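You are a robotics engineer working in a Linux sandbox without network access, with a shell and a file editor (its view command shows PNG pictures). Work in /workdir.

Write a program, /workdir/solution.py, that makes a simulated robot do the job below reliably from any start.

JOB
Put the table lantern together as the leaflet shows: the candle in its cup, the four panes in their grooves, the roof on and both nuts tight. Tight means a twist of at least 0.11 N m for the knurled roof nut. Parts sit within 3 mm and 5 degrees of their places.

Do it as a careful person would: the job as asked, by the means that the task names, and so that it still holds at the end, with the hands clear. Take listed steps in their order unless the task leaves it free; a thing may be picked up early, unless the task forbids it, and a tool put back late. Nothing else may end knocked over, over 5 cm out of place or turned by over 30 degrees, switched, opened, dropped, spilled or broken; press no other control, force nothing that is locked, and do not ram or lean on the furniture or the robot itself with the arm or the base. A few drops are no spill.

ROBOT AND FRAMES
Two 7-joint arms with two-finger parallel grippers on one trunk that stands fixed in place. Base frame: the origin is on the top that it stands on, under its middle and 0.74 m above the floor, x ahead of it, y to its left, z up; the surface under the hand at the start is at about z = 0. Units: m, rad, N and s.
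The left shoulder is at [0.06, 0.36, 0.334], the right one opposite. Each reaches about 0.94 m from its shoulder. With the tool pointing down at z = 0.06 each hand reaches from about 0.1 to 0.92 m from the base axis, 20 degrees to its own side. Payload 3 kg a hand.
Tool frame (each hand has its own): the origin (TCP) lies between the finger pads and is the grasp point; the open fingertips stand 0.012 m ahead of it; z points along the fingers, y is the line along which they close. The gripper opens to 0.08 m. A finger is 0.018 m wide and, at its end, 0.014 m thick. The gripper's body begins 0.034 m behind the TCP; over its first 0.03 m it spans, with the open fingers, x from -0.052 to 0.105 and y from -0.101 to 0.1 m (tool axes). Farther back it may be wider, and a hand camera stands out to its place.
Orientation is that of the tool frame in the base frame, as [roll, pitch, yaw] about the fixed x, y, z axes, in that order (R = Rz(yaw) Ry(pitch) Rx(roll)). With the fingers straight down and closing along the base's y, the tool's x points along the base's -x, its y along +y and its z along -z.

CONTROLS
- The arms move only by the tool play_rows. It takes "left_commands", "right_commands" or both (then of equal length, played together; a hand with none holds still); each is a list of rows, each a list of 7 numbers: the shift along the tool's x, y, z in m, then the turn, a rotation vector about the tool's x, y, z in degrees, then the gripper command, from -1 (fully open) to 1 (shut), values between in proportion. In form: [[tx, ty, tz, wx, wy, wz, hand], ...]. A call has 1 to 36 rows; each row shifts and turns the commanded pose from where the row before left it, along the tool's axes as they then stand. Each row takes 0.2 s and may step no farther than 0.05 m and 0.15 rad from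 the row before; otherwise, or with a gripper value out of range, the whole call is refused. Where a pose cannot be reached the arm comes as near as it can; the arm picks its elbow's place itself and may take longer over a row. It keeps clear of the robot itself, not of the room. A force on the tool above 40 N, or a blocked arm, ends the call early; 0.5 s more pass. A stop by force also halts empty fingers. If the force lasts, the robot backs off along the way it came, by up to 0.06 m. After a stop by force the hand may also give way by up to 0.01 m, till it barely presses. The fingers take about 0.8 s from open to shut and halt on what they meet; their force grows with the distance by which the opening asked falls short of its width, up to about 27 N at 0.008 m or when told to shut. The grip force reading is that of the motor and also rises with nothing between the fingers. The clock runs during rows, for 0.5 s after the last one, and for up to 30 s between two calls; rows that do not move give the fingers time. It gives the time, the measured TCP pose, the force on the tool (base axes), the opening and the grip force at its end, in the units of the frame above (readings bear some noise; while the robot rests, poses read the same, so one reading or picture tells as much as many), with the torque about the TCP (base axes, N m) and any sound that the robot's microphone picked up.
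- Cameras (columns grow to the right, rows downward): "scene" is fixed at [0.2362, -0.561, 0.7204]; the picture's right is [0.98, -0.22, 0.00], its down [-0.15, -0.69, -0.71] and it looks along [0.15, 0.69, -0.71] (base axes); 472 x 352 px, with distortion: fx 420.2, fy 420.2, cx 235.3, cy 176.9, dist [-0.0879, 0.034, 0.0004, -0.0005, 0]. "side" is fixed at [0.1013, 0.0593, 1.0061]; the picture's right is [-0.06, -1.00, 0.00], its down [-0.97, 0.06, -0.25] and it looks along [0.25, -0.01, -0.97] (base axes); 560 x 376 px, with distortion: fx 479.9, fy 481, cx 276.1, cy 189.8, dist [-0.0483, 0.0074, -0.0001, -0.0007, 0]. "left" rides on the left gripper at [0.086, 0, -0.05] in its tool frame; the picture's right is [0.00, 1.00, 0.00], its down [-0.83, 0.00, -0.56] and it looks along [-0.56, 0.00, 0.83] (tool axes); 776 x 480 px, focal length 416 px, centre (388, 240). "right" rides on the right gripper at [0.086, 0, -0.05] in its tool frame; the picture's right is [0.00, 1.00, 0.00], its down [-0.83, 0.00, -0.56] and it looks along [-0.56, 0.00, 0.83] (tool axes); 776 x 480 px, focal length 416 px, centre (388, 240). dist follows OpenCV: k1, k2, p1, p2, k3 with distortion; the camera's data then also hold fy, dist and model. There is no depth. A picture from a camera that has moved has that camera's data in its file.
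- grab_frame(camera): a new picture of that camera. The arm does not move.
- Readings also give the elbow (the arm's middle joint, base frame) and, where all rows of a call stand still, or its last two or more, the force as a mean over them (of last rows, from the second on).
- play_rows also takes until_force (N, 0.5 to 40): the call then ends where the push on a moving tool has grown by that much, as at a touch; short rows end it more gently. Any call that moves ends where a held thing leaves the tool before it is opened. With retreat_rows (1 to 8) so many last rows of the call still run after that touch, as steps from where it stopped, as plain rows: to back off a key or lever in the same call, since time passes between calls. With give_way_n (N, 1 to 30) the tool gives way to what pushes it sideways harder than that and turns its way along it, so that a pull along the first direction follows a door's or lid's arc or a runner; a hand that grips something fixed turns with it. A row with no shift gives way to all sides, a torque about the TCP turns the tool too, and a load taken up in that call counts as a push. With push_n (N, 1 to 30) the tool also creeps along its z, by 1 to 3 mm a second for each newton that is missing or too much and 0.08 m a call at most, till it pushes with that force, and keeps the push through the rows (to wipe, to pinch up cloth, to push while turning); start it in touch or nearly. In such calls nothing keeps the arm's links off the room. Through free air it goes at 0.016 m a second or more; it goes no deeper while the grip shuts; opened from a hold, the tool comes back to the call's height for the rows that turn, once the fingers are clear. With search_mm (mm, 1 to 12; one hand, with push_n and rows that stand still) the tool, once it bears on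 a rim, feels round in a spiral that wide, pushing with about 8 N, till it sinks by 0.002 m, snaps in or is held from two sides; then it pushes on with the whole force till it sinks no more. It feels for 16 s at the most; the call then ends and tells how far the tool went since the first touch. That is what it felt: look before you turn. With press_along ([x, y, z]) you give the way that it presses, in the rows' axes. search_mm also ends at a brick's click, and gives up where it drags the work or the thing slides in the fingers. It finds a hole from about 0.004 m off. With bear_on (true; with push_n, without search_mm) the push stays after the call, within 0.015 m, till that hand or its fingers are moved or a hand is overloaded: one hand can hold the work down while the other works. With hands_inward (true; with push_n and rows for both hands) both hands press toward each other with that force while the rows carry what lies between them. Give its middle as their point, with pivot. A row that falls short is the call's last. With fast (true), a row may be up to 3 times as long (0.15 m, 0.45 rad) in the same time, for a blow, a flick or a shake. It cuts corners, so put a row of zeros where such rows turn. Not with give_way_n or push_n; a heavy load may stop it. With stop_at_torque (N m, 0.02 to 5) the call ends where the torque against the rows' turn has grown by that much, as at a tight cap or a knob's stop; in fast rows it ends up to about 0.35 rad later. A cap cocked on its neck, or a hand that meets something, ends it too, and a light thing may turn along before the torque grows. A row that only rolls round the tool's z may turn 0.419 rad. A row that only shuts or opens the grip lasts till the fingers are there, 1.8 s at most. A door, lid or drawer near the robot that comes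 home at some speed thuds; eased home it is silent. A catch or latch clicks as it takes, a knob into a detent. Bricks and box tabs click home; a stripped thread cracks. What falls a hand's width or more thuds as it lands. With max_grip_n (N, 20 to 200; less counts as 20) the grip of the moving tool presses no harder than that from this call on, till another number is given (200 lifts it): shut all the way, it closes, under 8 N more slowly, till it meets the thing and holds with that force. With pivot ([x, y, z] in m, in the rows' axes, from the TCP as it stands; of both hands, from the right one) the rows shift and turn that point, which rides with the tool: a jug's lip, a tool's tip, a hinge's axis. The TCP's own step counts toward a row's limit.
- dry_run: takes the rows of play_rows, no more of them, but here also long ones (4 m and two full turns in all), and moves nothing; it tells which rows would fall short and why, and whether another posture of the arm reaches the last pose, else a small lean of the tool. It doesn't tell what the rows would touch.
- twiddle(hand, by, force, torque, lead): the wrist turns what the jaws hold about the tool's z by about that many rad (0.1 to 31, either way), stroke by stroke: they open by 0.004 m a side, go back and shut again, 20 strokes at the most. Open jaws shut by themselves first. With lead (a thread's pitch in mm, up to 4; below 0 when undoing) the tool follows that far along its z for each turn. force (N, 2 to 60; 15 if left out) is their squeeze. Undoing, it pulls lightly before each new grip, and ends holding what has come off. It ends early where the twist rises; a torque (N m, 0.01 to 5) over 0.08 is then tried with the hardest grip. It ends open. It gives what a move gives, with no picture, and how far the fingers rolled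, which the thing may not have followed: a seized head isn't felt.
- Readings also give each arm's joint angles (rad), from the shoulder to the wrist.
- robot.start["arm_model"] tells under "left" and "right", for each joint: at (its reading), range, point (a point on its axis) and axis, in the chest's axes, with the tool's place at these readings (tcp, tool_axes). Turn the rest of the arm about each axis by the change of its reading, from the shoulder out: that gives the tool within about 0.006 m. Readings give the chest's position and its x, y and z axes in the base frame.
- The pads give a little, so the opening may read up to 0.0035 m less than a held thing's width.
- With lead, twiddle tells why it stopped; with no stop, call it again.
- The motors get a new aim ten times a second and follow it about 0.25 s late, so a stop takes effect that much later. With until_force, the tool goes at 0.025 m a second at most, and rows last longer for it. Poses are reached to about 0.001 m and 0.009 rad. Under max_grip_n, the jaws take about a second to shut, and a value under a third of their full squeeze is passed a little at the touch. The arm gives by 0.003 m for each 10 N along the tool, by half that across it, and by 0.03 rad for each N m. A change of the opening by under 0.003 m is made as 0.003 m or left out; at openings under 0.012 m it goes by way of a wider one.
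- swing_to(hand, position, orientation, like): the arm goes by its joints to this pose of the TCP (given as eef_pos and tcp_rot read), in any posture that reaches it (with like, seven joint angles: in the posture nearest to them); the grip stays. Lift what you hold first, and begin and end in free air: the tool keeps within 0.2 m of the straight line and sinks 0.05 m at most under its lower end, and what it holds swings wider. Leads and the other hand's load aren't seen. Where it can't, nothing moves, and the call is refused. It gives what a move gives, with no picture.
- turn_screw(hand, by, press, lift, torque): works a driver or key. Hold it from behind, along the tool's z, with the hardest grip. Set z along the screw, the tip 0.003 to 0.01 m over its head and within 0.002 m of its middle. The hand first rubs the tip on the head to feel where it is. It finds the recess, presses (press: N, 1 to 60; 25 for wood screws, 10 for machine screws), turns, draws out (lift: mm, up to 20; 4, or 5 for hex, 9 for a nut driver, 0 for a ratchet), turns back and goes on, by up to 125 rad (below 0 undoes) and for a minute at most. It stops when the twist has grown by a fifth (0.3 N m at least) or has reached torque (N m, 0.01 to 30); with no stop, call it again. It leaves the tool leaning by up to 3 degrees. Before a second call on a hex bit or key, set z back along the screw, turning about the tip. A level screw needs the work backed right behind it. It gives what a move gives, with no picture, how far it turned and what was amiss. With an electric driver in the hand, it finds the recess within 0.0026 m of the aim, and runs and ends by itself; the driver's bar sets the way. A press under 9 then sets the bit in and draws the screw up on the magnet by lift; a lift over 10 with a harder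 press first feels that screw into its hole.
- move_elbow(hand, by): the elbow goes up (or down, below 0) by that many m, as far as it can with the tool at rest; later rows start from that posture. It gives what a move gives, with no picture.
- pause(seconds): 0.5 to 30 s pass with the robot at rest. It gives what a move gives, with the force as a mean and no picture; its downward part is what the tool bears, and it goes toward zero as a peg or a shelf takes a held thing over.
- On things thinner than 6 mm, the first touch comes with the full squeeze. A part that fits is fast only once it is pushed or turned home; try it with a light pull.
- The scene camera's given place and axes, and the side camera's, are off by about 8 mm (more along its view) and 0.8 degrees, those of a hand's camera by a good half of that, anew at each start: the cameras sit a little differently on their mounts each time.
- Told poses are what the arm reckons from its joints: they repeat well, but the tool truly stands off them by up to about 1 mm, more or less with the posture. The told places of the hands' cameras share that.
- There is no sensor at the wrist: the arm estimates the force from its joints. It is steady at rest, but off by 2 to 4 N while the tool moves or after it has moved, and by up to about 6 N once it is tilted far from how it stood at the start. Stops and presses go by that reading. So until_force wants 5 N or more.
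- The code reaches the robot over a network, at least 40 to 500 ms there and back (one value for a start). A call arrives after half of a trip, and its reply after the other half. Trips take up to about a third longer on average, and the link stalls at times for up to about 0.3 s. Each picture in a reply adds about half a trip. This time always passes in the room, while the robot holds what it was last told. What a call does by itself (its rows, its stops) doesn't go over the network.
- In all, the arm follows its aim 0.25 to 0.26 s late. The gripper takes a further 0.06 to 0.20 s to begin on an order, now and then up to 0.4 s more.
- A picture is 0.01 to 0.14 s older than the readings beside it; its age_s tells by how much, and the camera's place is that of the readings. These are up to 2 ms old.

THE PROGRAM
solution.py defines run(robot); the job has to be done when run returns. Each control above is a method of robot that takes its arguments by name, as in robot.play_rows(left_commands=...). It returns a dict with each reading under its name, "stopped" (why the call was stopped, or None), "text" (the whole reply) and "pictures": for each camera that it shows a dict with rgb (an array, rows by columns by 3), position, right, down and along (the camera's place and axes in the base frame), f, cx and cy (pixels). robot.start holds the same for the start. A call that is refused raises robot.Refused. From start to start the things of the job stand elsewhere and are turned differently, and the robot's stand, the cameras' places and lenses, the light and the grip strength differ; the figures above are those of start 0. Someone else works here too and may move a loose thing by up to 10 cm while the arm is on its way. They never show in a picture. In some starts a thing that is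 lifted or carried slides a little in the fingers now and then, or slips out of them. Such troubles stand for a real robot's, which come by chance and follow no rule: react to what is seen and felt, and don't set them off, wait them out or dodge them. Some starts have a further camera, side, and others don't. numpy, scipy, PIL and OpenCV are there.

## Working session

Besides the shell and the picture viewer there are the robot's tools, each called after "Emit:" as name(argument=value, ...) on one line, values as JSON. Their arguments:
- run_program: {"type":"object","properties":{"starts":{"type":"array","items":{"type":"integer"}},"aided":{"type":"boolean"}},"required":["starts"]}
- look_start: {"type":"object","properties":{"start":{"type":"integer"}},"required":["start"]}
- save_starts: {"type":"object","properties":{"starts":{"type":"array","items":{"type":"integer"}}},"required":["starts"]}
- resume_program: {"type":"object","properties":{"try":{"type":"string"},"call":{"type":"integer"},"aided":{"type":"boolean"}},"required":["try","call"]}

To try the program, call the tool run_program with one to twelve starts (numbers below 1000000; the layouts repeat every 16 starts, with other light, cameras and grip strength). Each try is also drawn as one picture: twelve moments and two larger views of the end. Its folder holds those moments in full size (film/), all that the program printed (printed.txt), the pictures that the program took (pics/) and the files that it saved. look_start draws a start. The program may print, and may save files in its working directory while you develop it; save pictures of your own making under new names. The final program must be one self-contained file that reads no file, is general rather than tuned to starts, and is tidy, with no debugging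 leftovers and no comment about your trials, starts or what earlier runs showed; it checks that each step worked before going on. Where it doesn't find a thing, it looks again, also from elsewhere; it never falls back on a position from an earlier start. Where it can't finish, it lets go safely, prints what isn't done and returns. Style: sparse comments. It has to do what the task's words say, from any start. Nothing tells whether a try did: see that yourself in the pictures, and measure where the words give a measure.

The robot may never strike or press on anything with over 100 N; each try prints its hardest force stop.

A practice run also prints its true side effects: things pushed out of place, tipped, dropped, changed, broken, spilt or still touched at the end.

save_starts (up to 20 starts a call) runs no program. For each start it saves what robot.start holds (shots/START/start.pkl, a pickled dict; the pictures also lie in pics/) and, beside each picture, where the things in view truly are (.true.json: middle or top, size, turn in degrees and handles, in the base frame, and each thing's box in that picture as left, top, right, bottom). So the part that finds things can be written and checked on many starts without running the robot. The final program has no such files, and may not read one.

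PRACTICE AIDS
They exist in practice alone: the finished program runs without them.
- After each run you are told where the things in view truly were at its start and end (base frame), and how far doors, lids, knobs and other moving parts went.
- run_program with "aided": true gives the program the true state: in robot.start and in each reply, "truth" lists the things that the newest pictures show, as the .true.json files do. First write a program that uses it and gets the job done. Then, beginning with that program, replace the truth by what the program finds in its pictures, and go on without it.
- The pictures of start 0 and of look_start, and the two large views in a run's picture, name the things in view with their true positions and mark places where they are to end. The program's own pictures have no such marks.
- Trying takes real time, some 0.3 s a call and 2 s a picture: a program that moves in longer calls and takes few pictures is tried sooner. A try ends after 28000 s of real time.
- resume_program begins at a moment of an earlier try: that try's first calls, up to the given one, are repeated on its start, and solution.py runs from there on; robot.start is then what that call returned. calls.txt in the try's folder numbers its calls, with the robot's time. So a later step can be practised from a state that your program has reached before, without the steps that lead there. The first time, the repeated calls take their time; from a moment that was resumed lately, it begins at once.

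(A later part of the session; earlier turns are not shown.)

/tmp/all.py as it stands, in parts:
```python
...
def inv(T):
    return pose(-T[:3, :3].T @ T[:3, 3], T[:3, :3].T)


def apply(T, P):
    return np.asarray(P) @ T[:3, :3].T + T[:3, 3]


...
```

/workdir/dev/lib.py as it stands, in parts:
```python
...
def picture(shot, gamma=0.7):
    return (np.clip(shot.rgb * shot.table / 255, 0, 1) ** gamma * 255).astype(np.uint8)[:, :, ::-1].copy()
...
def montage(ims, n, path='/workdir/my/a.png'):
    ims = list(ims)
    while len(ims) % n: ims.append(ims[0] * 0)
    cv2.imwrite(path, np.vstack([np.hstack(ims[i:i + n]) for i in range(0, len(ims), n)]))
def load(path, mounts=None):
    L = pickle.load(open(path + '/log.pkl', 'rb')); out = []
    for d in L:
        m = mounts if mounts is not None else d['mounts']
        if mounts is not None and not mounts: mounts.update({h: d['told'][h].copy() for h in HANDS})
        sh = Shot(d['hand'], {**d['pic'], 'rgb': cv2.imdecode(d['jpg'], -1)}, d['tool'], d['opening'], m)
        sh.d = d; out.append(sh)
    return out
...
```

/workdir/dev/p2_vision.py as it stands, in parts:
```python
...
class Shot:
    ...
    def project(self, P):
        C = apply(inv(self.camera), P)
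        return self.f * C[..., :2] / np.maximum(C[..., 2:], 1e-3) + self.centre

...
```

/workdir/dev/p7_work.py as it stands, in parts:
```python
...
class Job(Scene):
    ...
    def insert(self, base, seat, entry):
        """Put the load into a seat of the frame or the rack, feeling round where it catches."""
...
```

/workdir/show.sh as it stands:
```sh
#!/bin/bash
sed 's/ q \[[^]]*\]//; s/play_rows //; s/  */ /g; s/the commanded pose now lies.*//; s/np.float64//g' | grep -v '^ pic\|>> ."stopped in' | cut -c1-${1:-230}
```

```bash
cd /workdir; cat runs/023_start0/debug.txt | ./show.sh 200 | sed -n 1,175p | grep -v cand
```

```text
 [1 1.6] left p [540. 333.9 400.1] r [0.02 0. 0.03] F [ 0.3 -0.8 1.5] M [0.11, -0.05, -0.11] open 0.08 0.2 
 [2 4.7] swing_to left p [ 341.2 360.1 1091.1] r [ 0.15 -79.7 0.2 ] F [-1.5 -1.1 1.7] M [0.08, 0.18, 0.31] open 0.08 0.1 
 [3 6.2] right p [ 561.6 -208.4 400.3] r [ 0.02 -0.11 0.02] F [-0.8 0. 0.8] M [-0.02, -0.24, 0.06] open 0.08 0.1 
 [4 9.1] swing_to right p [ 340.8 -359.8 1091.2] r [ 0.14 -79.58 0.14] F [-0.1 -0.6 -0.2] M [0.23, -0.25, 0.54] open 0.08 0.0 
 [5 11.0] swing_to left p [448.4 197.3 774.7] r [-17.64 -20.7 -1.32] F [0.5 0.5 0.8] M [0.12, 0.03, 0.09] open 0.08 0.2 
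 [6 13.1] swing_to left p [257.5 121.7 458.9] r [ 0.1 35.87 -0.06] F [-1. -0.5 0.6] M [-0.04, -0.15, -0.2] open 0.08 0.1 
 [8 14.9] swing_to left p [327.9 121.1 531.4] r [ 0.14 26.01 -0.01] F [-1.7 -0.4 0. ] M [-0.17, -0.14, -0.18] open 0.08 0.1 
 [10 21.2] swing_to left p [339.6 -31.7 319.3] r [0.21 0.01 5.88] F [-0.7 0.4 2. ] M [0.07, -0.05, 0.07] open 0.08 0.2 
 [11 22.6] left p [339.1 -31.5 219.3] r [0.21 0.01 5.88] F [-1.3 -1. 1.8] M [0.21, -0.17, -0.02] open 0.08 0.1 
 [13 25.6] left p [339.1 -31.6 220.4] r [ -0.03 0.02 -74.29] F [-0.4 -0.9 1.3] M [0.13, -0.14, 0.02] open 0.08 0.1 
 [15 28.6] left p [339. -31.6 220.6] r [ 0.16 -0.01 -154.39] F [-0.9 -1.2 0.6] M [0.17, -0.26, -0.01] open 0.08 0.0 
 [17 31.1] left p [339. -31.4 220.1] r [ -0.2 0.11 145.51] F [ 0.6 -0.6 1.1] M [0.15, 0.01, 0.0] open 0.08 0.1 
 [19 32.9] left p [338.9 -31.4 320.4] r [ -0.28 0.13 145.79] F [ 0.6 -0.3 -0.1] M [0.03, 0.03, -0.2] open 0.08 0.0 
calibrated left [344.56 -32.36 -0. ] 95.39201734606864 0.9461103867883529 [ 82.85 -2.03 -49.91] [np.float32(1.0), np.float32(0.0)]
 [20 38.7] swing_to left p [543.6 115.5 744.9] r [ 20.16 -41.52 -101.47] F [ 1.1 -0.9 -0.4] M [0.19, 0.12, 0.23] open 0.08 0.0 
 [21 41.5] swing_to left p [ 340.8 360. 1090.3] r [ -0.28 -79.7 0.02] F [-1. -1.5 0.9] M [0.32, 0.02, 0.32] open 0.08 0.0 
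 [22 43.4] swing_to right p [ 449.2 -195.7 773.6] r [ 17.77 -20.54 1.99] F [-0.2 -1.6 1.3] M [0.11, -0.21, 0.29] open 0.08 0.1 
 [23 45.7] swing_to right p [ 258.7 -120.3 457.8] r [ 0.12 36.21 -0.12] F [ 2.3 -1.3 -1. ] M [0.07, 0.17, 0.16] open 0.08 0.0 
 [25 47.4] swing_to right p [ 328.7 -120.6 530.5] r [-0.24 26.07 -0.03] F [-0.6 -0.8 -2.2] M [0.03, 0.05, 0.19] open 0.08 0.1 
 [27 52.2] swing_to right p [346.3 -33.2 319.7] r [-0.1 0.11 5.48] F [-0.7 -1.1 0. ] M [0.07, -0.24, 0.23] open 0.08 0.0 
 [28 53.7] right p [346.5 -33.6 219.3] r [-0.1 0.11 5.48] F [-0.6 -1.7 1. ] M [0.06, -0.17, 0.35] open 0.08 0.2 
 [30 56.6] right p [346.1 -33.7 220.3] r [-0.01 0.16 85.69] F [-0.2 -1.1 -2.3] M [0.05, -0.2, 0.19] open 0.08 0.0 
 [32 59.6] right p [346.4 -33.4 220.1] r [ -0.32 0.09 165.5 ] F [ 0.2 -1.8 -0.8] M [0.2, -0.15, 0.24] open 0.08 0.0 
 [34 62.2] right p [346. -33.7 220. ] r [ 0.22 0.22 -134.51] F [-1.1 -2.7 0.8] M [0.2, -0.28, -0.03] open 0.08 0.0 
 [36 64.0] right p [346.2 -34. 320.4] r [ 0.22 0.22 -134.74] F [-1.3 -1.2 -1. ] M [0.03, -0.22, 0.05] open 0.08 0.0 
calibrated right [344.27 -31.89 0. ] 95.34678102357493 0.9309504467912266 [ 86.44 1.92 -48.28] [np.float32(1.0), np.float32(0.0)]
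found leaflet [632. 48. 0.] -84.0
found rack [ 403.63 -188.05 0. ] 92.9
found roof [328.82 342.11 0. ] 32.3
found cup [335.15 146.11 0. ] 0.0
found nut [212.02 107.88 0. ] 0.0
found nut [350.31 67.49 0. ] 0.0
plan cup 2.09 right [335.15 146.11 24. ] [ 0. -0. -30.]
 [37 85.4] swing_to right p [334.6 145.9 319.6] r [ 3.19 11.81 -29.89] F [ 0.7 -2.1 0.9] M [0.01, 0.11, 0.2] open 0.08 0.1 
 [38 86.7] right p [334.6 145.9 319.6] r [ 3.19 11.8 -29.78] F [ 0.7 -2.2 1. ] M [0.01, 0.11, 0.19] open 0.0619 0.1 
track cup [333.86 144.85 0. ] -0.0 moved [-1.29 -1.26 -0. ] 0.9
 [41 90.2] right p [334.2 145. 74.5] r [ -0. 0.12 -30.11] F [ 0.8 0.9 -0.9] M [-0.24, -0.1, 0.25] open 0.0619 0.1 
near cup [ 0.06 0.25 -0. ] 0.96
 [43 91.4] right p [334.4 144.9 59.5] r [ -0. 0.12 -30.11] F [ 1. -0.2 0.3] M [-0.14, -0.17, 0.22] open 0.0619 0.1 
 [44 93.7] right {'until_force': 10} p [334.4 145.3 24. ] r [ -0. 0.12 -30.11] F [-0.2 -0.8 2.3] M [0.09, -0.11, 0.33] open 0.0619 0.0 
 [45 95.2] right p [334.4 145.2 24.1] r [ -0. 0.12 -30.11] F [-0.4 -1.1 2.5] M [0.08, -0.12, 0.32] open 0.0435 26.9 
held [ 0.31 0. 24.1 ]
 [47 96.9] right p [334.2 144.5 54. ] r [ -0. 0.12 -30.11] F [-0.2 -0.1 -1.9] M [-0.05, -0.1, 0.04] open 0.0435 27.1 
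 [48 99.4] right p [334.2 144.9 320.6] r [ -0.06 0.14 -30.11] F [ 2.1 -0.6 -3.8] M [0.03, -0.04, 0.2] open 0.0435 27.0 
seat cup [ 0. 0. 18.] -90 1.7
 [49 101.6] swing_to right p [344.3 -31.9 320.2] r [-0.55 12.02 5.4 ] F [ 0. -2.1 -1.8] M [0.2, -0.03, 0.12] open 0.0435 26.9 
track frame [343.85 -31.77 -0. ] 95.42 moved [-0.43 0.12 -0. ] 0.98
regard cup [ 0.21 -0.11 0.39] [-0.17 0.12 0. ] 0.58
 [52 105.7] right p [344.7 -31.9 60.2] r [ 0.1 -0.11 5.19] F [ 0. -1. 0.8] M [-0.06, -0.2, 0.4] open 0.0435 26.7 
near frame [0.59 0.1 0. ] 0.55
regard cup [-0.77 0.05 1.08] [ 0.29 -0.27 -0. ] 0.49
 [54 107.7] right p [344.9 -31.7 53.3] r [ 0.1 -0.11 5.19] F [ 0.4 -0.2 0.8] M [-0.06, -0.18, 0.33] open 0.0435 27.4 
 [55 109.8] right {'until_force': 8} p [345.3 -31.6 43.2] r [ 0.1 -0.11 5.19] F [ 0.2 -0.2 0.9] M [-0.16, -0.24, 0.3] open 0.0435 27.0 
 [56 111.0] right {'until_force': 8} p [345.3 -31.3 41.7] r [ 0.1 -0.11 5.19] F [-0.7 -0.7 0.5] M [-0.05, -0.17, 0.27] open 0.0435 26.9 stopped in row 2 (right hand): the force on the tool changed by 
short by [ 0.51 0.32 -0.4 ]
 [57 112.2] right p [345.3 -31.2 41.6] r [ 0.1 -0.11 5.19] F [-0.3 -0.4 -0.5] M [-0.02, -0.22, 0.27] open 0.0564 0.1 
 [58 113.7] right p [344.9 -31.6 72.2] r [ 0.1 -0.11 5.19] F [ 0.3 -3.5 -0.9] M [0.17, -0.06, -0.01] open 0.0564 0.0 
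 [59 116.2] right p [346. -31.5 320.8] r [ 0.1 -0.11 5.19] F [ 0.1 -1.2 -0.7] M [0.04, -0.07, 0.22] open 0.0564 0.0 
verify cup [ 0.34 -0.13 0. ] 0.51 49
 [61 119.8] swing_to right p [ 530.3 -141.3 744.9] r [ 15.58 -36.42 3.18] F [-0.4 -1. -0.1] M [0.13, -0.06, 0.16] open 0.0564 0.0 
 [62 122.0] swing_to right p [ 340.4 -360.4 1090.7] r [ -0.02 -79.87 0.19] F [1. 0. 0.4] M [0.24, -0.13, 0.29] open 0.0564 0.0 
 [63 124.1] swing_to left p [575.4 203.8 735.1] r [-15.11 -32.5 4.92] F [-0.8 -0.4 1.2] M [0.23, 0.02, 0.17] open 0.08 0.1 
 [64 126.1] swing_to left p [452.7 103.6 319.4] r [-1.65 11.95 14.83] F [ 0.3 -0.4 1.2] M [0.16, 0.01, 0.06] open 0.08 0.1 
 [65 127.8] left p [452.8 103.8 319.9] r [-1.77 11.94 14.84] F [ 0.3 -0.5 1.1] M [0.11, 0.01, 0.02] open 0.056 0.0 
 [68 130.8] left p [453.5 103.5 109.5] r [-0.09 -0.01 14.99] F [-0.5 0. 1.8] M [0.02, -0.1, 0.0] open 0.056 0.0 
 [70 132.2] left p [453.3 103.7 95.3] r [-0.09 -0.01 14.99] F [-0.2 -1.6 2.7] M [0.2, -0.07, 0.1] open 0.056 0.0 
 [71 134.5] left {'until_force': 10} p [453.7 103.6 59.3] r [ 0.03 0. 14.99] F [-0.2 -1.7 2.9] M [0.21, -0.14, 0.05] open 0.056 0.0 
 [72 135.9] left p [453.8 103.7 59.5] r [-0.09 -0.01 14.99] F [-0.3 -1.4 3. ] M [0.2, -0.13, 0.05] open 0.0353 27.0 
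held [ 0.37 0. 59.5 ]
 [74 137.7] left p [453.4 103.4 89.4] r [ 0.03 0. 14.99] F [ 0.2 -1.4 -3.3] M [0.15, -0.07, -0.13] open 0.0353 26.6 
 [75 140.0] left p [453.2 103.7 319.7] r [ 0.03 0. 14.99] F [ 0.3 0.1 -0.5] M [0.02, -0.01, -0.09] open 0.0353 27.3 
 [76 142.7] swing_to left p [344.2 -32.1 319.5] r [ 8.82 9.89 -84.03] F [-0.1 -1.1 1.4] M [0.1, -0.01, 0.01] open 0.0353 27.2 
track frame [344.4 -32.91 0. ] 95.35 moved [-0.03 -1.24 -0. ] 0.99
 [79 146.4] left p [344.5 -33.5 115.4] r [ -0.1 -0.25 -84.77] F [ 0. -0.3 1.2] M [0.11, 0.12, 0.15] open 0.0353 26.6 
near frame [ 0.07 0.57 -0. ] 0.78
 [81 148.8] left p [344.3 -32.3 107.7] r [ -0.07 -0.11 -84.77] F [-0.8 -1.2 0.1] M [0.07, -0.1, 0.12] open 0.0353 26.9 
 [82 150.9] left {'until_force': 8} p [344.2 -32.8 98.5] r [ -0.01 -0.16 -84.89] F [-1. -0.7 1. ] M [0.11, -0.14, 0.15] open 0.0353 27.1 
 [83 153.0] left {'until_force': 8} p [344.3 -32.9 81.4] r [ -0.01 -0.16 -84.89] F [-0.5 0. 1.7] M [0.02, -0.07, 0.03] open 0.0353 27.1 stopped in row 6 (left hand): the force on the tool changed by a
short by [-0.3 -0.2 -0.4]
 [84 154.2] left p [344.3 -32.9 81.4] r [ -0.01 -0.16 -84.89] F [-0.5 -0.1 1.2] M [0.02, -0.07, 0.03] open 0.0483 0.2 
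 [85 155.7] left p [344.5 -32.7 111.7] r [ -0.05 -0.21 -84.77] F [ 0.2 -1.2 -0.8] M [0.19, -0.05, -0.08] open 0.0483 0.0 
 [86 157.9] left p [344.3 -32.9 320.6] r [ -0.05 -0.21 -84.89] F [ 0.3 -0.9 -0.6] M [0.09, -0.06, -0.07] open 0.0483 0.0 
plan pane 0.59 left [ 463.55 -185.07 112. ] [ -0. -0. -87.15]
 [88 163.1] swing_to left p [ 463.7 -184.9 320. ] r [ 8.85 9.81 -86.75] F [-0.8 -1.3 1.8] M [-0.07, -0.08, -0.01] open 0.0483 0.1 
 [89 164.4] left p [ 463.7 -184.8 320.1] r [ 8.94 9.73 -86.76] F [-0.8 -1.3 1.7] M [-0.07, -0.08, -0.02] open 0.0243 0.0 
track rack [ 402.21 -189.82 0. ] 92.4 moved [-1.41 -1.76 0. ] 1.0
 [92 167.3] left p [ 462.3 -187.7 162.2] r [ 0.25 -0.07 -87.7 ] F [-0.6 -0.1 0.8] M [-0.03, -0.07, 0.05] open 0.0243 0.0 
near rack [-0.07 -1.75 0. ] 0.77
 [94 168.6] left p [ 462.4 -187.7 146.6] r [ 0.25 -0.07 -87.7 ] F [-0.4 -0.3 2.1] M [0.03, -0.03, 0.07] open 0.0243 0.0 
 [95 170.9] left {'until_force': 10} p [ 462.2 -187.5 111.9] r [ 0.25 -0.07 -87.7 ] F [-0.1 0. 1.8] M [0.12, 0.03, 0.05] open 0.0243 0.1 
 [96 172.4] left p [ 462.1 -187.5 111.9] r [ 0.25 -0.07 -87.7 ] F [-0.2 0. 2. ] M [0.12, 0.04, 0.06] open 0.003 27.1 
 lateral [-0. -0.31 -0. ] [-0.54 -0. -0.12]
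held [ -0.02 -0. 106.9 ]
 [98 174.2] left p [ 461.8 -186.6 141.7] r [ 0.25 -0.07 -87.7 ] F [ 0. -0.5 0.2] M [0.04, 0.02, -0.03] open 0.003 27.8 
 [99 176.0] left p [ 462.1 -187.3 319.9] r [ 0.25 -0.07 -87.7 ] F [-1.4 -1.3 -1.8] M [0.15, -0.13, -0.08] open 0.003 26.8 
seat pane [ 0. 52. 18.] 0 0.59
 [100 178.1] swing_to left p [292. -37.1 319.9] r [ 8.79 9.76 -84.55] F [ 0.2 -2.5 0.7] M [0.23, -0.07, -0.02] open 0.003 26.8 
track frame [344.35 -32.8 -0. ] 95.44 moved [-0.11 -0.46 -0. ] 0.97
 lateral [-0. 0.32 -0. ] [-0.23 -0. -0.12]
 corner 0 13.5
regard pane [-5.44 0. 1.4 ] [ 0. 2.89 -0. ] 1
SLID
 [103 181.0] left p [292.4 -38.3 256.6] r [ 2.2 2.25 -84.87] F [-0.7 -0.5 2.4] M [0.14, -0.16, 0.07] open 0.003 27.2 
near frame [ 0.14 0.37 -0. ] 0.98
 [105 182.9] left p [292.9 -39. 253.6] r [ 2.55 2.27 -84.88] F [ 0.8 -3.3 11.7] M [0.36, -0.04, -0.01] open 0.003 26.6 
SETBACK the left arm stopped: fell short
 [107 184.7] left p [292.1 -36.9 314.7] r [ 2.2 2.25 -84.87] F [ 0.2 -1.3 -1.2] M [0.1, -0.06, -0.06] open 0.003 27.3 
seat pane [ 0. 52. 18.] 0 0.72
 [108 185.9] swing_to left p [292.7 -37.1 319.9] r [ 8.75 9.79 -84.09] F [-2.3 -1.5 0.4] M [0.12, -0.32, -0.17] open 0.003 27.1 
track frame [344.57 -32.77 -0. ] 95.42 moved [ 0.07 -0.34 -0. ] 0.97
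 lateral [-0. -0.14 0. ] [-0.43 -0. -0.12]
 corner 0 20.5
regard pane [-8.19 0. 2.21] [ 0. 4.41 -0. ] 1
SLID
 [111 188.3] left p [292.7 -37.5 253.9] r [ 5.58 5.63 -84.27] F [ 0. -1. 1.1] M [0.13, -0.12, 0.02] open 0.003 26.9 
near frame [-0.06 0.01 -0. ] 0.95
 [113 190.1] left p [292.3 -38.8 250.1] r [ 5.97 5.78 -84.27] F [-0.2 -2.1 9.5] M [0.34, -0.09, 0.06] open 0.003 26.6 
 [114 191.9] left {'until_force': 8} p [293.1 -40.6 248.7] r [ 5.66 5.72 -84.33] F [ 0. -0.9 2. ] M [0.22, -0.03, -0.02] open 0.003 26.9 stopped in row 6 (left hand): the force on the tool changed by 
short by [ 0.76 -2.99 126.96]
 [116 193.6] left p [292.2 -40.2 320.5] r [ 5.66 5.72 -84.33] F [-1.5 -1.1 -0.6] M [0.1, -0.16, -0.15] open 0.003 26.7 
 [117 194.7] swing_to left p [291.9 -38. 319.4] r [ 8.85 9.78 -84.15] F [ 0.2 -1.8 0.5] M [0.12, 0.04, -0.1] open 0.003 27.5 
track frame [344.14 -32.71 -0. ] 95.44 moved [-0.37 0.06 -0. ] 0.96
 lateral [-0. -0.45 -0. ] [-0.47 0. 0.12]
 corner 0 18.0
regard pane [-7.07 0. 1.87] [ 0. 3.87 -0. ] 1
SLID
 [120 197.2] left p [291.8 -37.4 252.4] r [ 8.63 8.88 -84.23] F [-1.2 -0.6 0.8] M [0.01, -0.11, -0.02] open 0.003 27.0 
near frame [ 0.37 -0.03 -0. ] 0.96
 [122 199.0] left p [292.1 -38.1 247.2] r [ 8.8 9.07 -84.22] F [-0.9 -1.2 7. ] M [0.23, -0.06, 0.04] open 0.003 26.6 
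 [123 200.8] left {'until_force': 8} p [292.3 -38.5 246.2] r [ 8.54 8.79 -84.24] F [-0.7 -1.6 1.8] M [0.13, -0.15, 0.06] open 0.003 26.6 stopped in row 5 (left hand): the force on the tool changed by 
short by [ -0.03 -1.09 126.07]
 [125 202.6] left p [291.7 -37.3 319.7] r [ 8.63 8.88 -84.23] F [-1.4 -0.6 -0.2] M [0.03, -0.12, -0.1] open 0.003 27.0 
 [126 203.6] swing_to left p [292.2 -36.1 320.1] r [ 8.82 9.64 -84.28] F [-1.7 -0.8 -0.1] M [0.03, -0.21, -0.13] open 0.003 27.3 
track frame [344.49 -32.79 -0. ] 95.42 moved [-0.02 -0.06 -0. ] 0.95
 lateral [ 0. 0.35 -0. ] [-0.13 -0. -0.64]
 corner 0 17.0
regard pane [-6.55 0. 1.71] [ 0. 3.64 -0. ] 1
SLID
 [129 206.1] left p [292. -36.4 251.4] r [ 10.92 11.97 -83.99] F [-0.7 -1.8 2.4] M [0.06, -0.11, -0.02] open 0.003 26.7 
near frame [-0.06 -0.12 -0. ] 0.98
 [131 207.9] left p [291.9 -37. 245.7] r [ 11.09 12.16 -83.97] F [-1.4 -1.5 7.6] M [-0.07, -0.03, 0.0] open 0.003 26.7 
 [132 209.6] left {'until_force': 8} p [292.5 -37.7 245. ] r [ 11.14 12.12 -83.98] F [-0.3 -2.1 3.5] M [-0.11, -0.01, 0.02] open 0.003 27.0 stopped in row 5 (left hand): the force on the tool changed 
short by [ 0.38 -1.48 126.35]
```

```bash
cd /workdir && grep -n "pic \|regard\|corner" runs/023_start0/debug.txt | sed -n 22,50p; cat dev/v3.py; python3 - <<'E'
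import sys; sys.path.insert(0,'/workdir/dev')
from lib import *
S=load('/workdir/runs/023_start0')
for i,s in enumerate(S[:34]):
    if i>=24: print(i,s.d['tag'],[ (t['name'],t['centre'],t.get('yaw'),[k for k in t if k not in('name','centre','yaw')]) for t in s.d['truth'] if 'pane' in t['name'] and t['centre'][2]>0.07])
print(S[26].d['truth'][0])
E
```

```text
113:   pic 19 call 69 left assemble/step/pick
118:   pic 20 call 73 left assemble/step/pick
124:   pic 21 call 77 left place/insert/sight
126:regard candle [-0.04 -0.18  0.83] [-0.01  0.06 -0.  ] 0.73
128:   pic 22 call 80 left step/place/insert
130:regard candle [-0.25 -0.16  1.01] [ 0.02  0.14 -0.  ] 0.46
139:   pic 23 call 87 left step/place/verify
144:   pic 24 call 90 left step/pick/sight
147:   pic 25 call 93 left assemble/step/pick
152:   pic 26 call 97 left assemble/step/pick
159:   pic 27 call 101 left place/insert/sight
162:     corner 0 13.5
163:regard pane [-5.44  0.    1.4 ] [ 0.    2.89 -0.  ] 1
166:   pic 28 call 104 left step/place/insert
170:   pic 29 call 106 left run/assemble/retreat
174:   pic 30 call 109 left place/insert/sight
177:     corner 0 20.5
178:regard pane [-8.19  0.    2.21] [ 0.    4.41 -0.  ] 1
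181:   pic 31 call 112 left step/place/insert
187:   pic 32 call 115 left step/place/insert
190:   pic 33 call 118 left place/insert/sight
193:     corner 0 18.0
194:regard pane [-7.07  0.    1.87] [ 0.    3.87 -0.  ] 1
197:   pic 34 call 121 left step/place/insert
203:   pic 35 call 124 left step/place/insert
206:   pic 36 call 127 left place/insert/sight
209:     corner 0 17.0
210:regard pane [-6.55  0.    1.71] [ 0.    3.64 -0.  ] 1
213:   pic 37 call 130 left step/place/insert
from lib import *
S=load(sys.argv[1]); ids=[int(a) for a in sys.argv[2:]]
ims=[]
for i in ids:
    im=picture(S[i]); cv2.putText(im,str(i),(5,20),0,0.7,(0,255,0),2); ims.append(im)
montage(ims,2)
24 step/pick/sight []
25 assemble/step/pick []
26 assemble/step/pick []
27 place/insert/sight [('amber pane', [0.291, -0.026, 0.274], -85.0, ['size', 'tilt', 'foot_top_z'])]
28 step/place/insert [('amber pane', [0.292, -0.035, 0.209], -85.0, ['size', 'tilt', 'foot_top_z'])]
29 run/assemble/retreat [('amber pane', [0.293, -0.033, 0.207], -85.0, ['size', 'tilt', 'foot_top_z'])]
30 place/insert/sight [('amber pane', [0.291, -0.024, 0.275], -84.0, ['size', 'tilt', 'foot_top_z'])]
31 step/place/insert [('amber pane', [0.292, -0.028, 0.208], -84.0, ['size', 'tilt', 'foot_top_z'])]
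32 step/place/insert [('amber pane', [0.292, -0.029, 0.203], -84.0, ['size', 'tilt', 'foot_top_z'])]
33 place/insert/sight [('amber pane', [0.291, -0.023, 0.275], -85.0, ['size', 'tilt', 'foot_top_z'])]
{'name': 'candle cup', 'centre': [0.344, -0.033, 0.031], 'size': [0.044, 0.044, 0.026], 'yaw': -103.0, 'tilt': 0, 'foot_top_z': [0.018, 0.044]}
```

```bash
cd /workdir && python3 dev/v3.py runs/023_start0 26 27 28 30 && python3 - <<'E'
import sys; sys.path.insert(0,'/workdir/dev')
from lib import *
S=load('/workdir/runs/023_start0')
for i in range(26,40):
    s=S[i]
    for t in s.d['truth']:
        if 'pane' in t['name'] and t['centre'][2]>0.07: print(i, apply(inv(s.tool),t['centre'])*1000, t['tilt'], t['size'], t['foot_top_z'])
E
```

```text
27 [ 1.71 -0.14 47.38] 12 [0.097, 0.003, 0.119] [0.206, 0.342]
28 [ 0.98 -0.32 47.84] 3 [0.097, 0.003, 0.119] [0.147, 0.271]
29 [ 3.91  0.46 47.06] 6 [0.097, 0.003, 0.119] [0.142, 0.271]
30 [ 4.02 -0.31 47.12] 15 [0.097, 0.003, 0.119] [0.205, 0.345]
31 [ 4.07 -0.03 46.93] 10 [0.097, 0.003, 0.119] [0.14, 0.275]
32 [ 6.03  0.08 47.1 ] 13 [0.097, 0.003, 0.119] [0.134, 0.272]
33 [ 5.62  0.59 46.61] 17 [0.097, 0.003, 0.119] [0.204, 0.346]
34 [ 5.55 -0.11 46.61] 17 [0.097, 0.003, 0.119] [0.137, 0.279]
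35 [ 6.81 -0.03 46.46] 18 [0.097, 0.003, 0.119] [0.131, 0.274]
36 [ 7.09  0.39 46.68] 19 [0.097, 0.003, 0.119] [0.204, 0.348]
37 [ 7.03 -0.05 46.57] 22 [0.097, 0.003, 0.119] [0.135, 0.281]
38 [ 7.64  0.17 45.85] 23 [0.097, 0.003, 0.119] [0.129, 0.276]
39 [ 7.34 -0.11 46.31] 20 [0.097, 0.003, 0.119] [0.204, 0.349]
```

View /workdir/my/a.png

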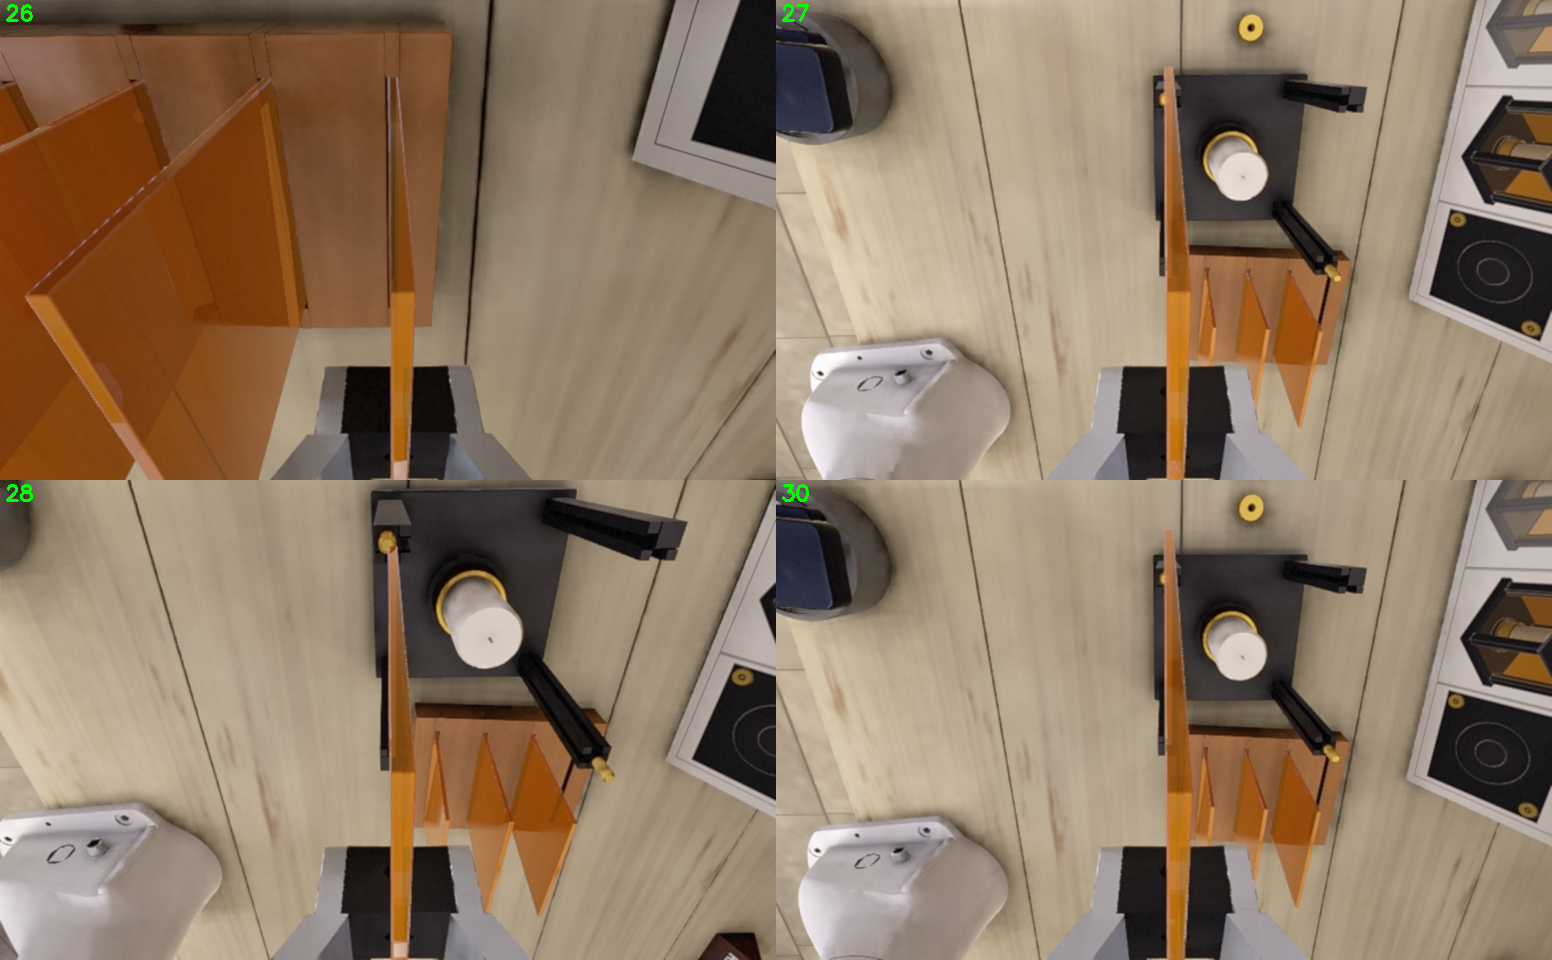

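```bash
cd /workdir && cat > dev/v6.py <<'E'
from lib import *
ims=[]
for run in sys.argv[1:]:
    S=load(run)
    ids=[i for i,s in enumerate(S) if s.opening<0.005 and s.opening>0.002 and (s.d['tag'].endswith('pick') or s.d['tag'].endswith('sight'))]
    for i in ids[:14]:
        s=S[i]; u=int(s.project(apply(s.tool,[[0.0485,0,0.02]]))[0,0])
        im=picture(s,0.8)[20:380,u-26:u+26].copy(); im=cv2.resize(im,None,fx=1.5,fy=1.5,interpolation=cv2.INTER_CUBIC)
        cv2.putText(im,str(i),(2,15),0,0.5,(0,255,0),1); ims.append(im)
montage(ims,20)
E
python3 dev/v6.py runs/023_start0 runs/023_start5 runs/023_start14; grep "corner\|regard pane\|short by\|^plan pane" runs/023_start5/debug.txt | cut -c1-100
```

```text
short by [0.08 0.09 0.1 ]
short by [-0.33  0.18 -0.39]
plan pane 1.39 left [ 225.19 -161.45  112.  ] [  -0.   -0. -101.]
     corner 0 1.5
regard pane [-0.63  0.    0.15] [ 0.    0.33 -0.  ] 1
short by [ 0.57  0.09 -0.09]
plan pane 0.59 left [ 185.12 -154.18  112.  ] [  -0.      0.   -100.84]
     corner 0 0.5
regard pane [-0.21  0.    0.05] [0.   0.11 0.  ] 1
short by [0.33 0.12 0.21]
plan pane 0.82 left [ 263.87 -169.86  112.  ] [  -0.     -0.   -100.75]
     corner 0 1.5
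regard pane [-0.63 -0.    0.15] [-0.    0.34  0.  ] 1
short by [ 0.01  0.16 -0.19]
plan pane 0.85 left [ 146.29 -146.52  112.  ] [  -0.     0.  -100.9]
     corner 0 1.0
regard pane [-0.42  0.    0.1 ] [ 0.    0.22 -0.  ] 1
short by [-0.07  0.2  -0.09]
```

View /workdir/my/a.png

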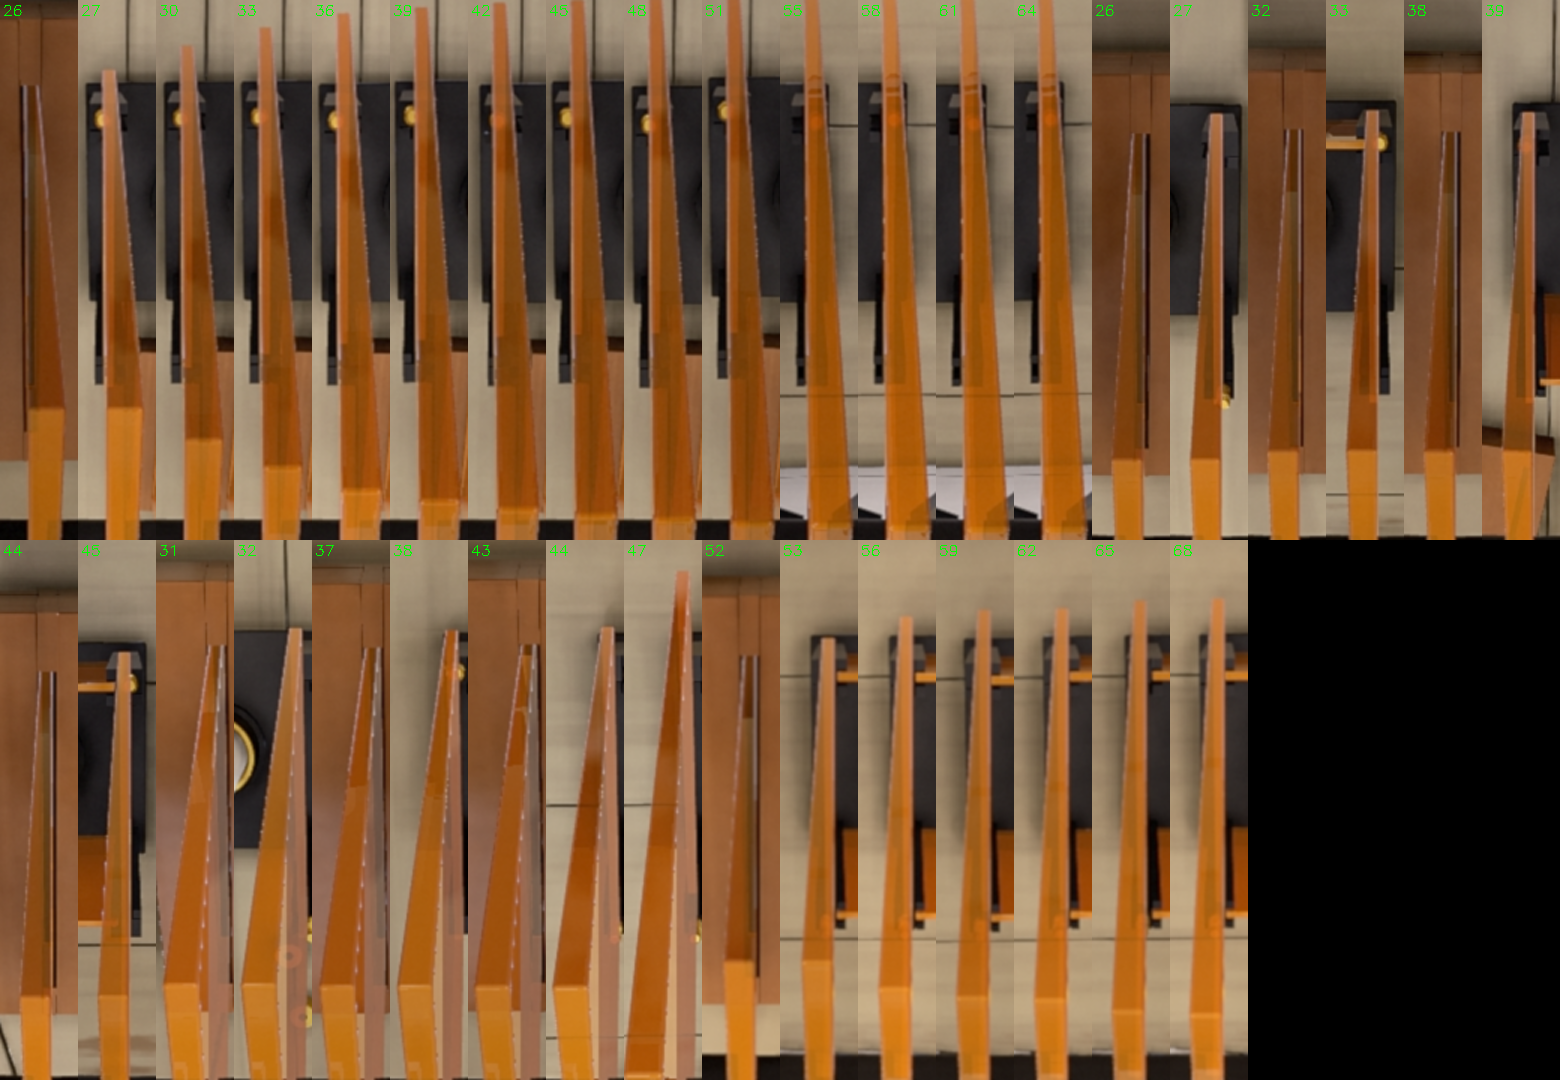

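```bash
cd /workdir && grep -n "pic \|roof\|track" runs/023_start5/debug.txt | sed -n '/plan roof/,$p' | cut -c1-150 | head -24; python3 dev/v3.py runs/023_start5 48 49 50 51 52 53; grep -n "SETBACK\|track cup\|near cup" runs/023_start14/debug.txt | head
```

```text
289:plan roof 0.02 left [465.17 202.33  47.  ] [  -0.      0.   -132.71]
292:   pic 48 call 188 left step/pick/sight
293:track roof [463.86 202.58   0.  ] 2.22 moved [-1.31  0.25 -0.  ] 1.0
295:   pic 49 call 191 left assemble/step/pick
296:near roof [0.25 0.11 0.  ] 0.99
300:   pic 50 call 195 left assemble/step/pick
304:seat roof [  0.    0.  138.7] 0 0.03
306:   pic 51 call 199 left place/insert/sight
307:track frame [330.62  54.57  -0.01] 89.52 moved [0. 0. 0.] 0.0
309:   pic 52 call 200 left run/assemble/retreat
310:seat roof [  0.    0.  138.7] 0 0.03
312:   pic 53 call 202 left place/insert/sight
313:track frame [330.62  54.57  -0.01] 89.52 moved [0. 0. 0.] 0.0
315:   pic 54 call 203 left run/assemble/retreat
316:seat roof [  0.    0.  138.7] 0 0.03
318:   pic 55 call 205 left place/insert/sight
319:track frame [330.62  54.57  -0.01] 89.52 moved [0. 0. 0.] 0.0
321:   pic 56 call 206 left run/assemble/retreat
322:seat roof [  0.    0.  138.7] 0 0.03
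324:   pic 57 call 208 left place/insert/sight
325:track frame [330.62  54.57  -0.01] 89.52 moved [0. 0. 0.] 0.0
327:   pic 58 call 209 left run/assemble/retreat
328:seat roof [  0.    0.  138.7] 0 0.03
330:   pic 59 call 211 left place/insert/sight
75:track cup [467.03 -21.65   0.  ] -0.0 moved [-3.31  1.68 -0.  ] 0.8
78:near cup [0. 0. 0.] 0.0
79:SETBACK the cup isn't under the hand
86:track cup [467.03 -21.65   0.  ] -0.0 moved [0. 0. 0.] 0.0
87:track cup [454.37 -77.3   -0.  ] -0.0 moved [-12.66 -55.66  -0.  ] 0.8
88:SETBACK the cup has been moved
94:track cup [454.99 -75.62  -0.  ] -0.0 moved [ 0.62  1.68 -0.  ] 0.82
97:near cup [-0.55 -0.68 -0.  ] 0.93
442:SETBACK the pane doesn't go into its seat
574:SETBACK the pane doesn't go into its seat
```

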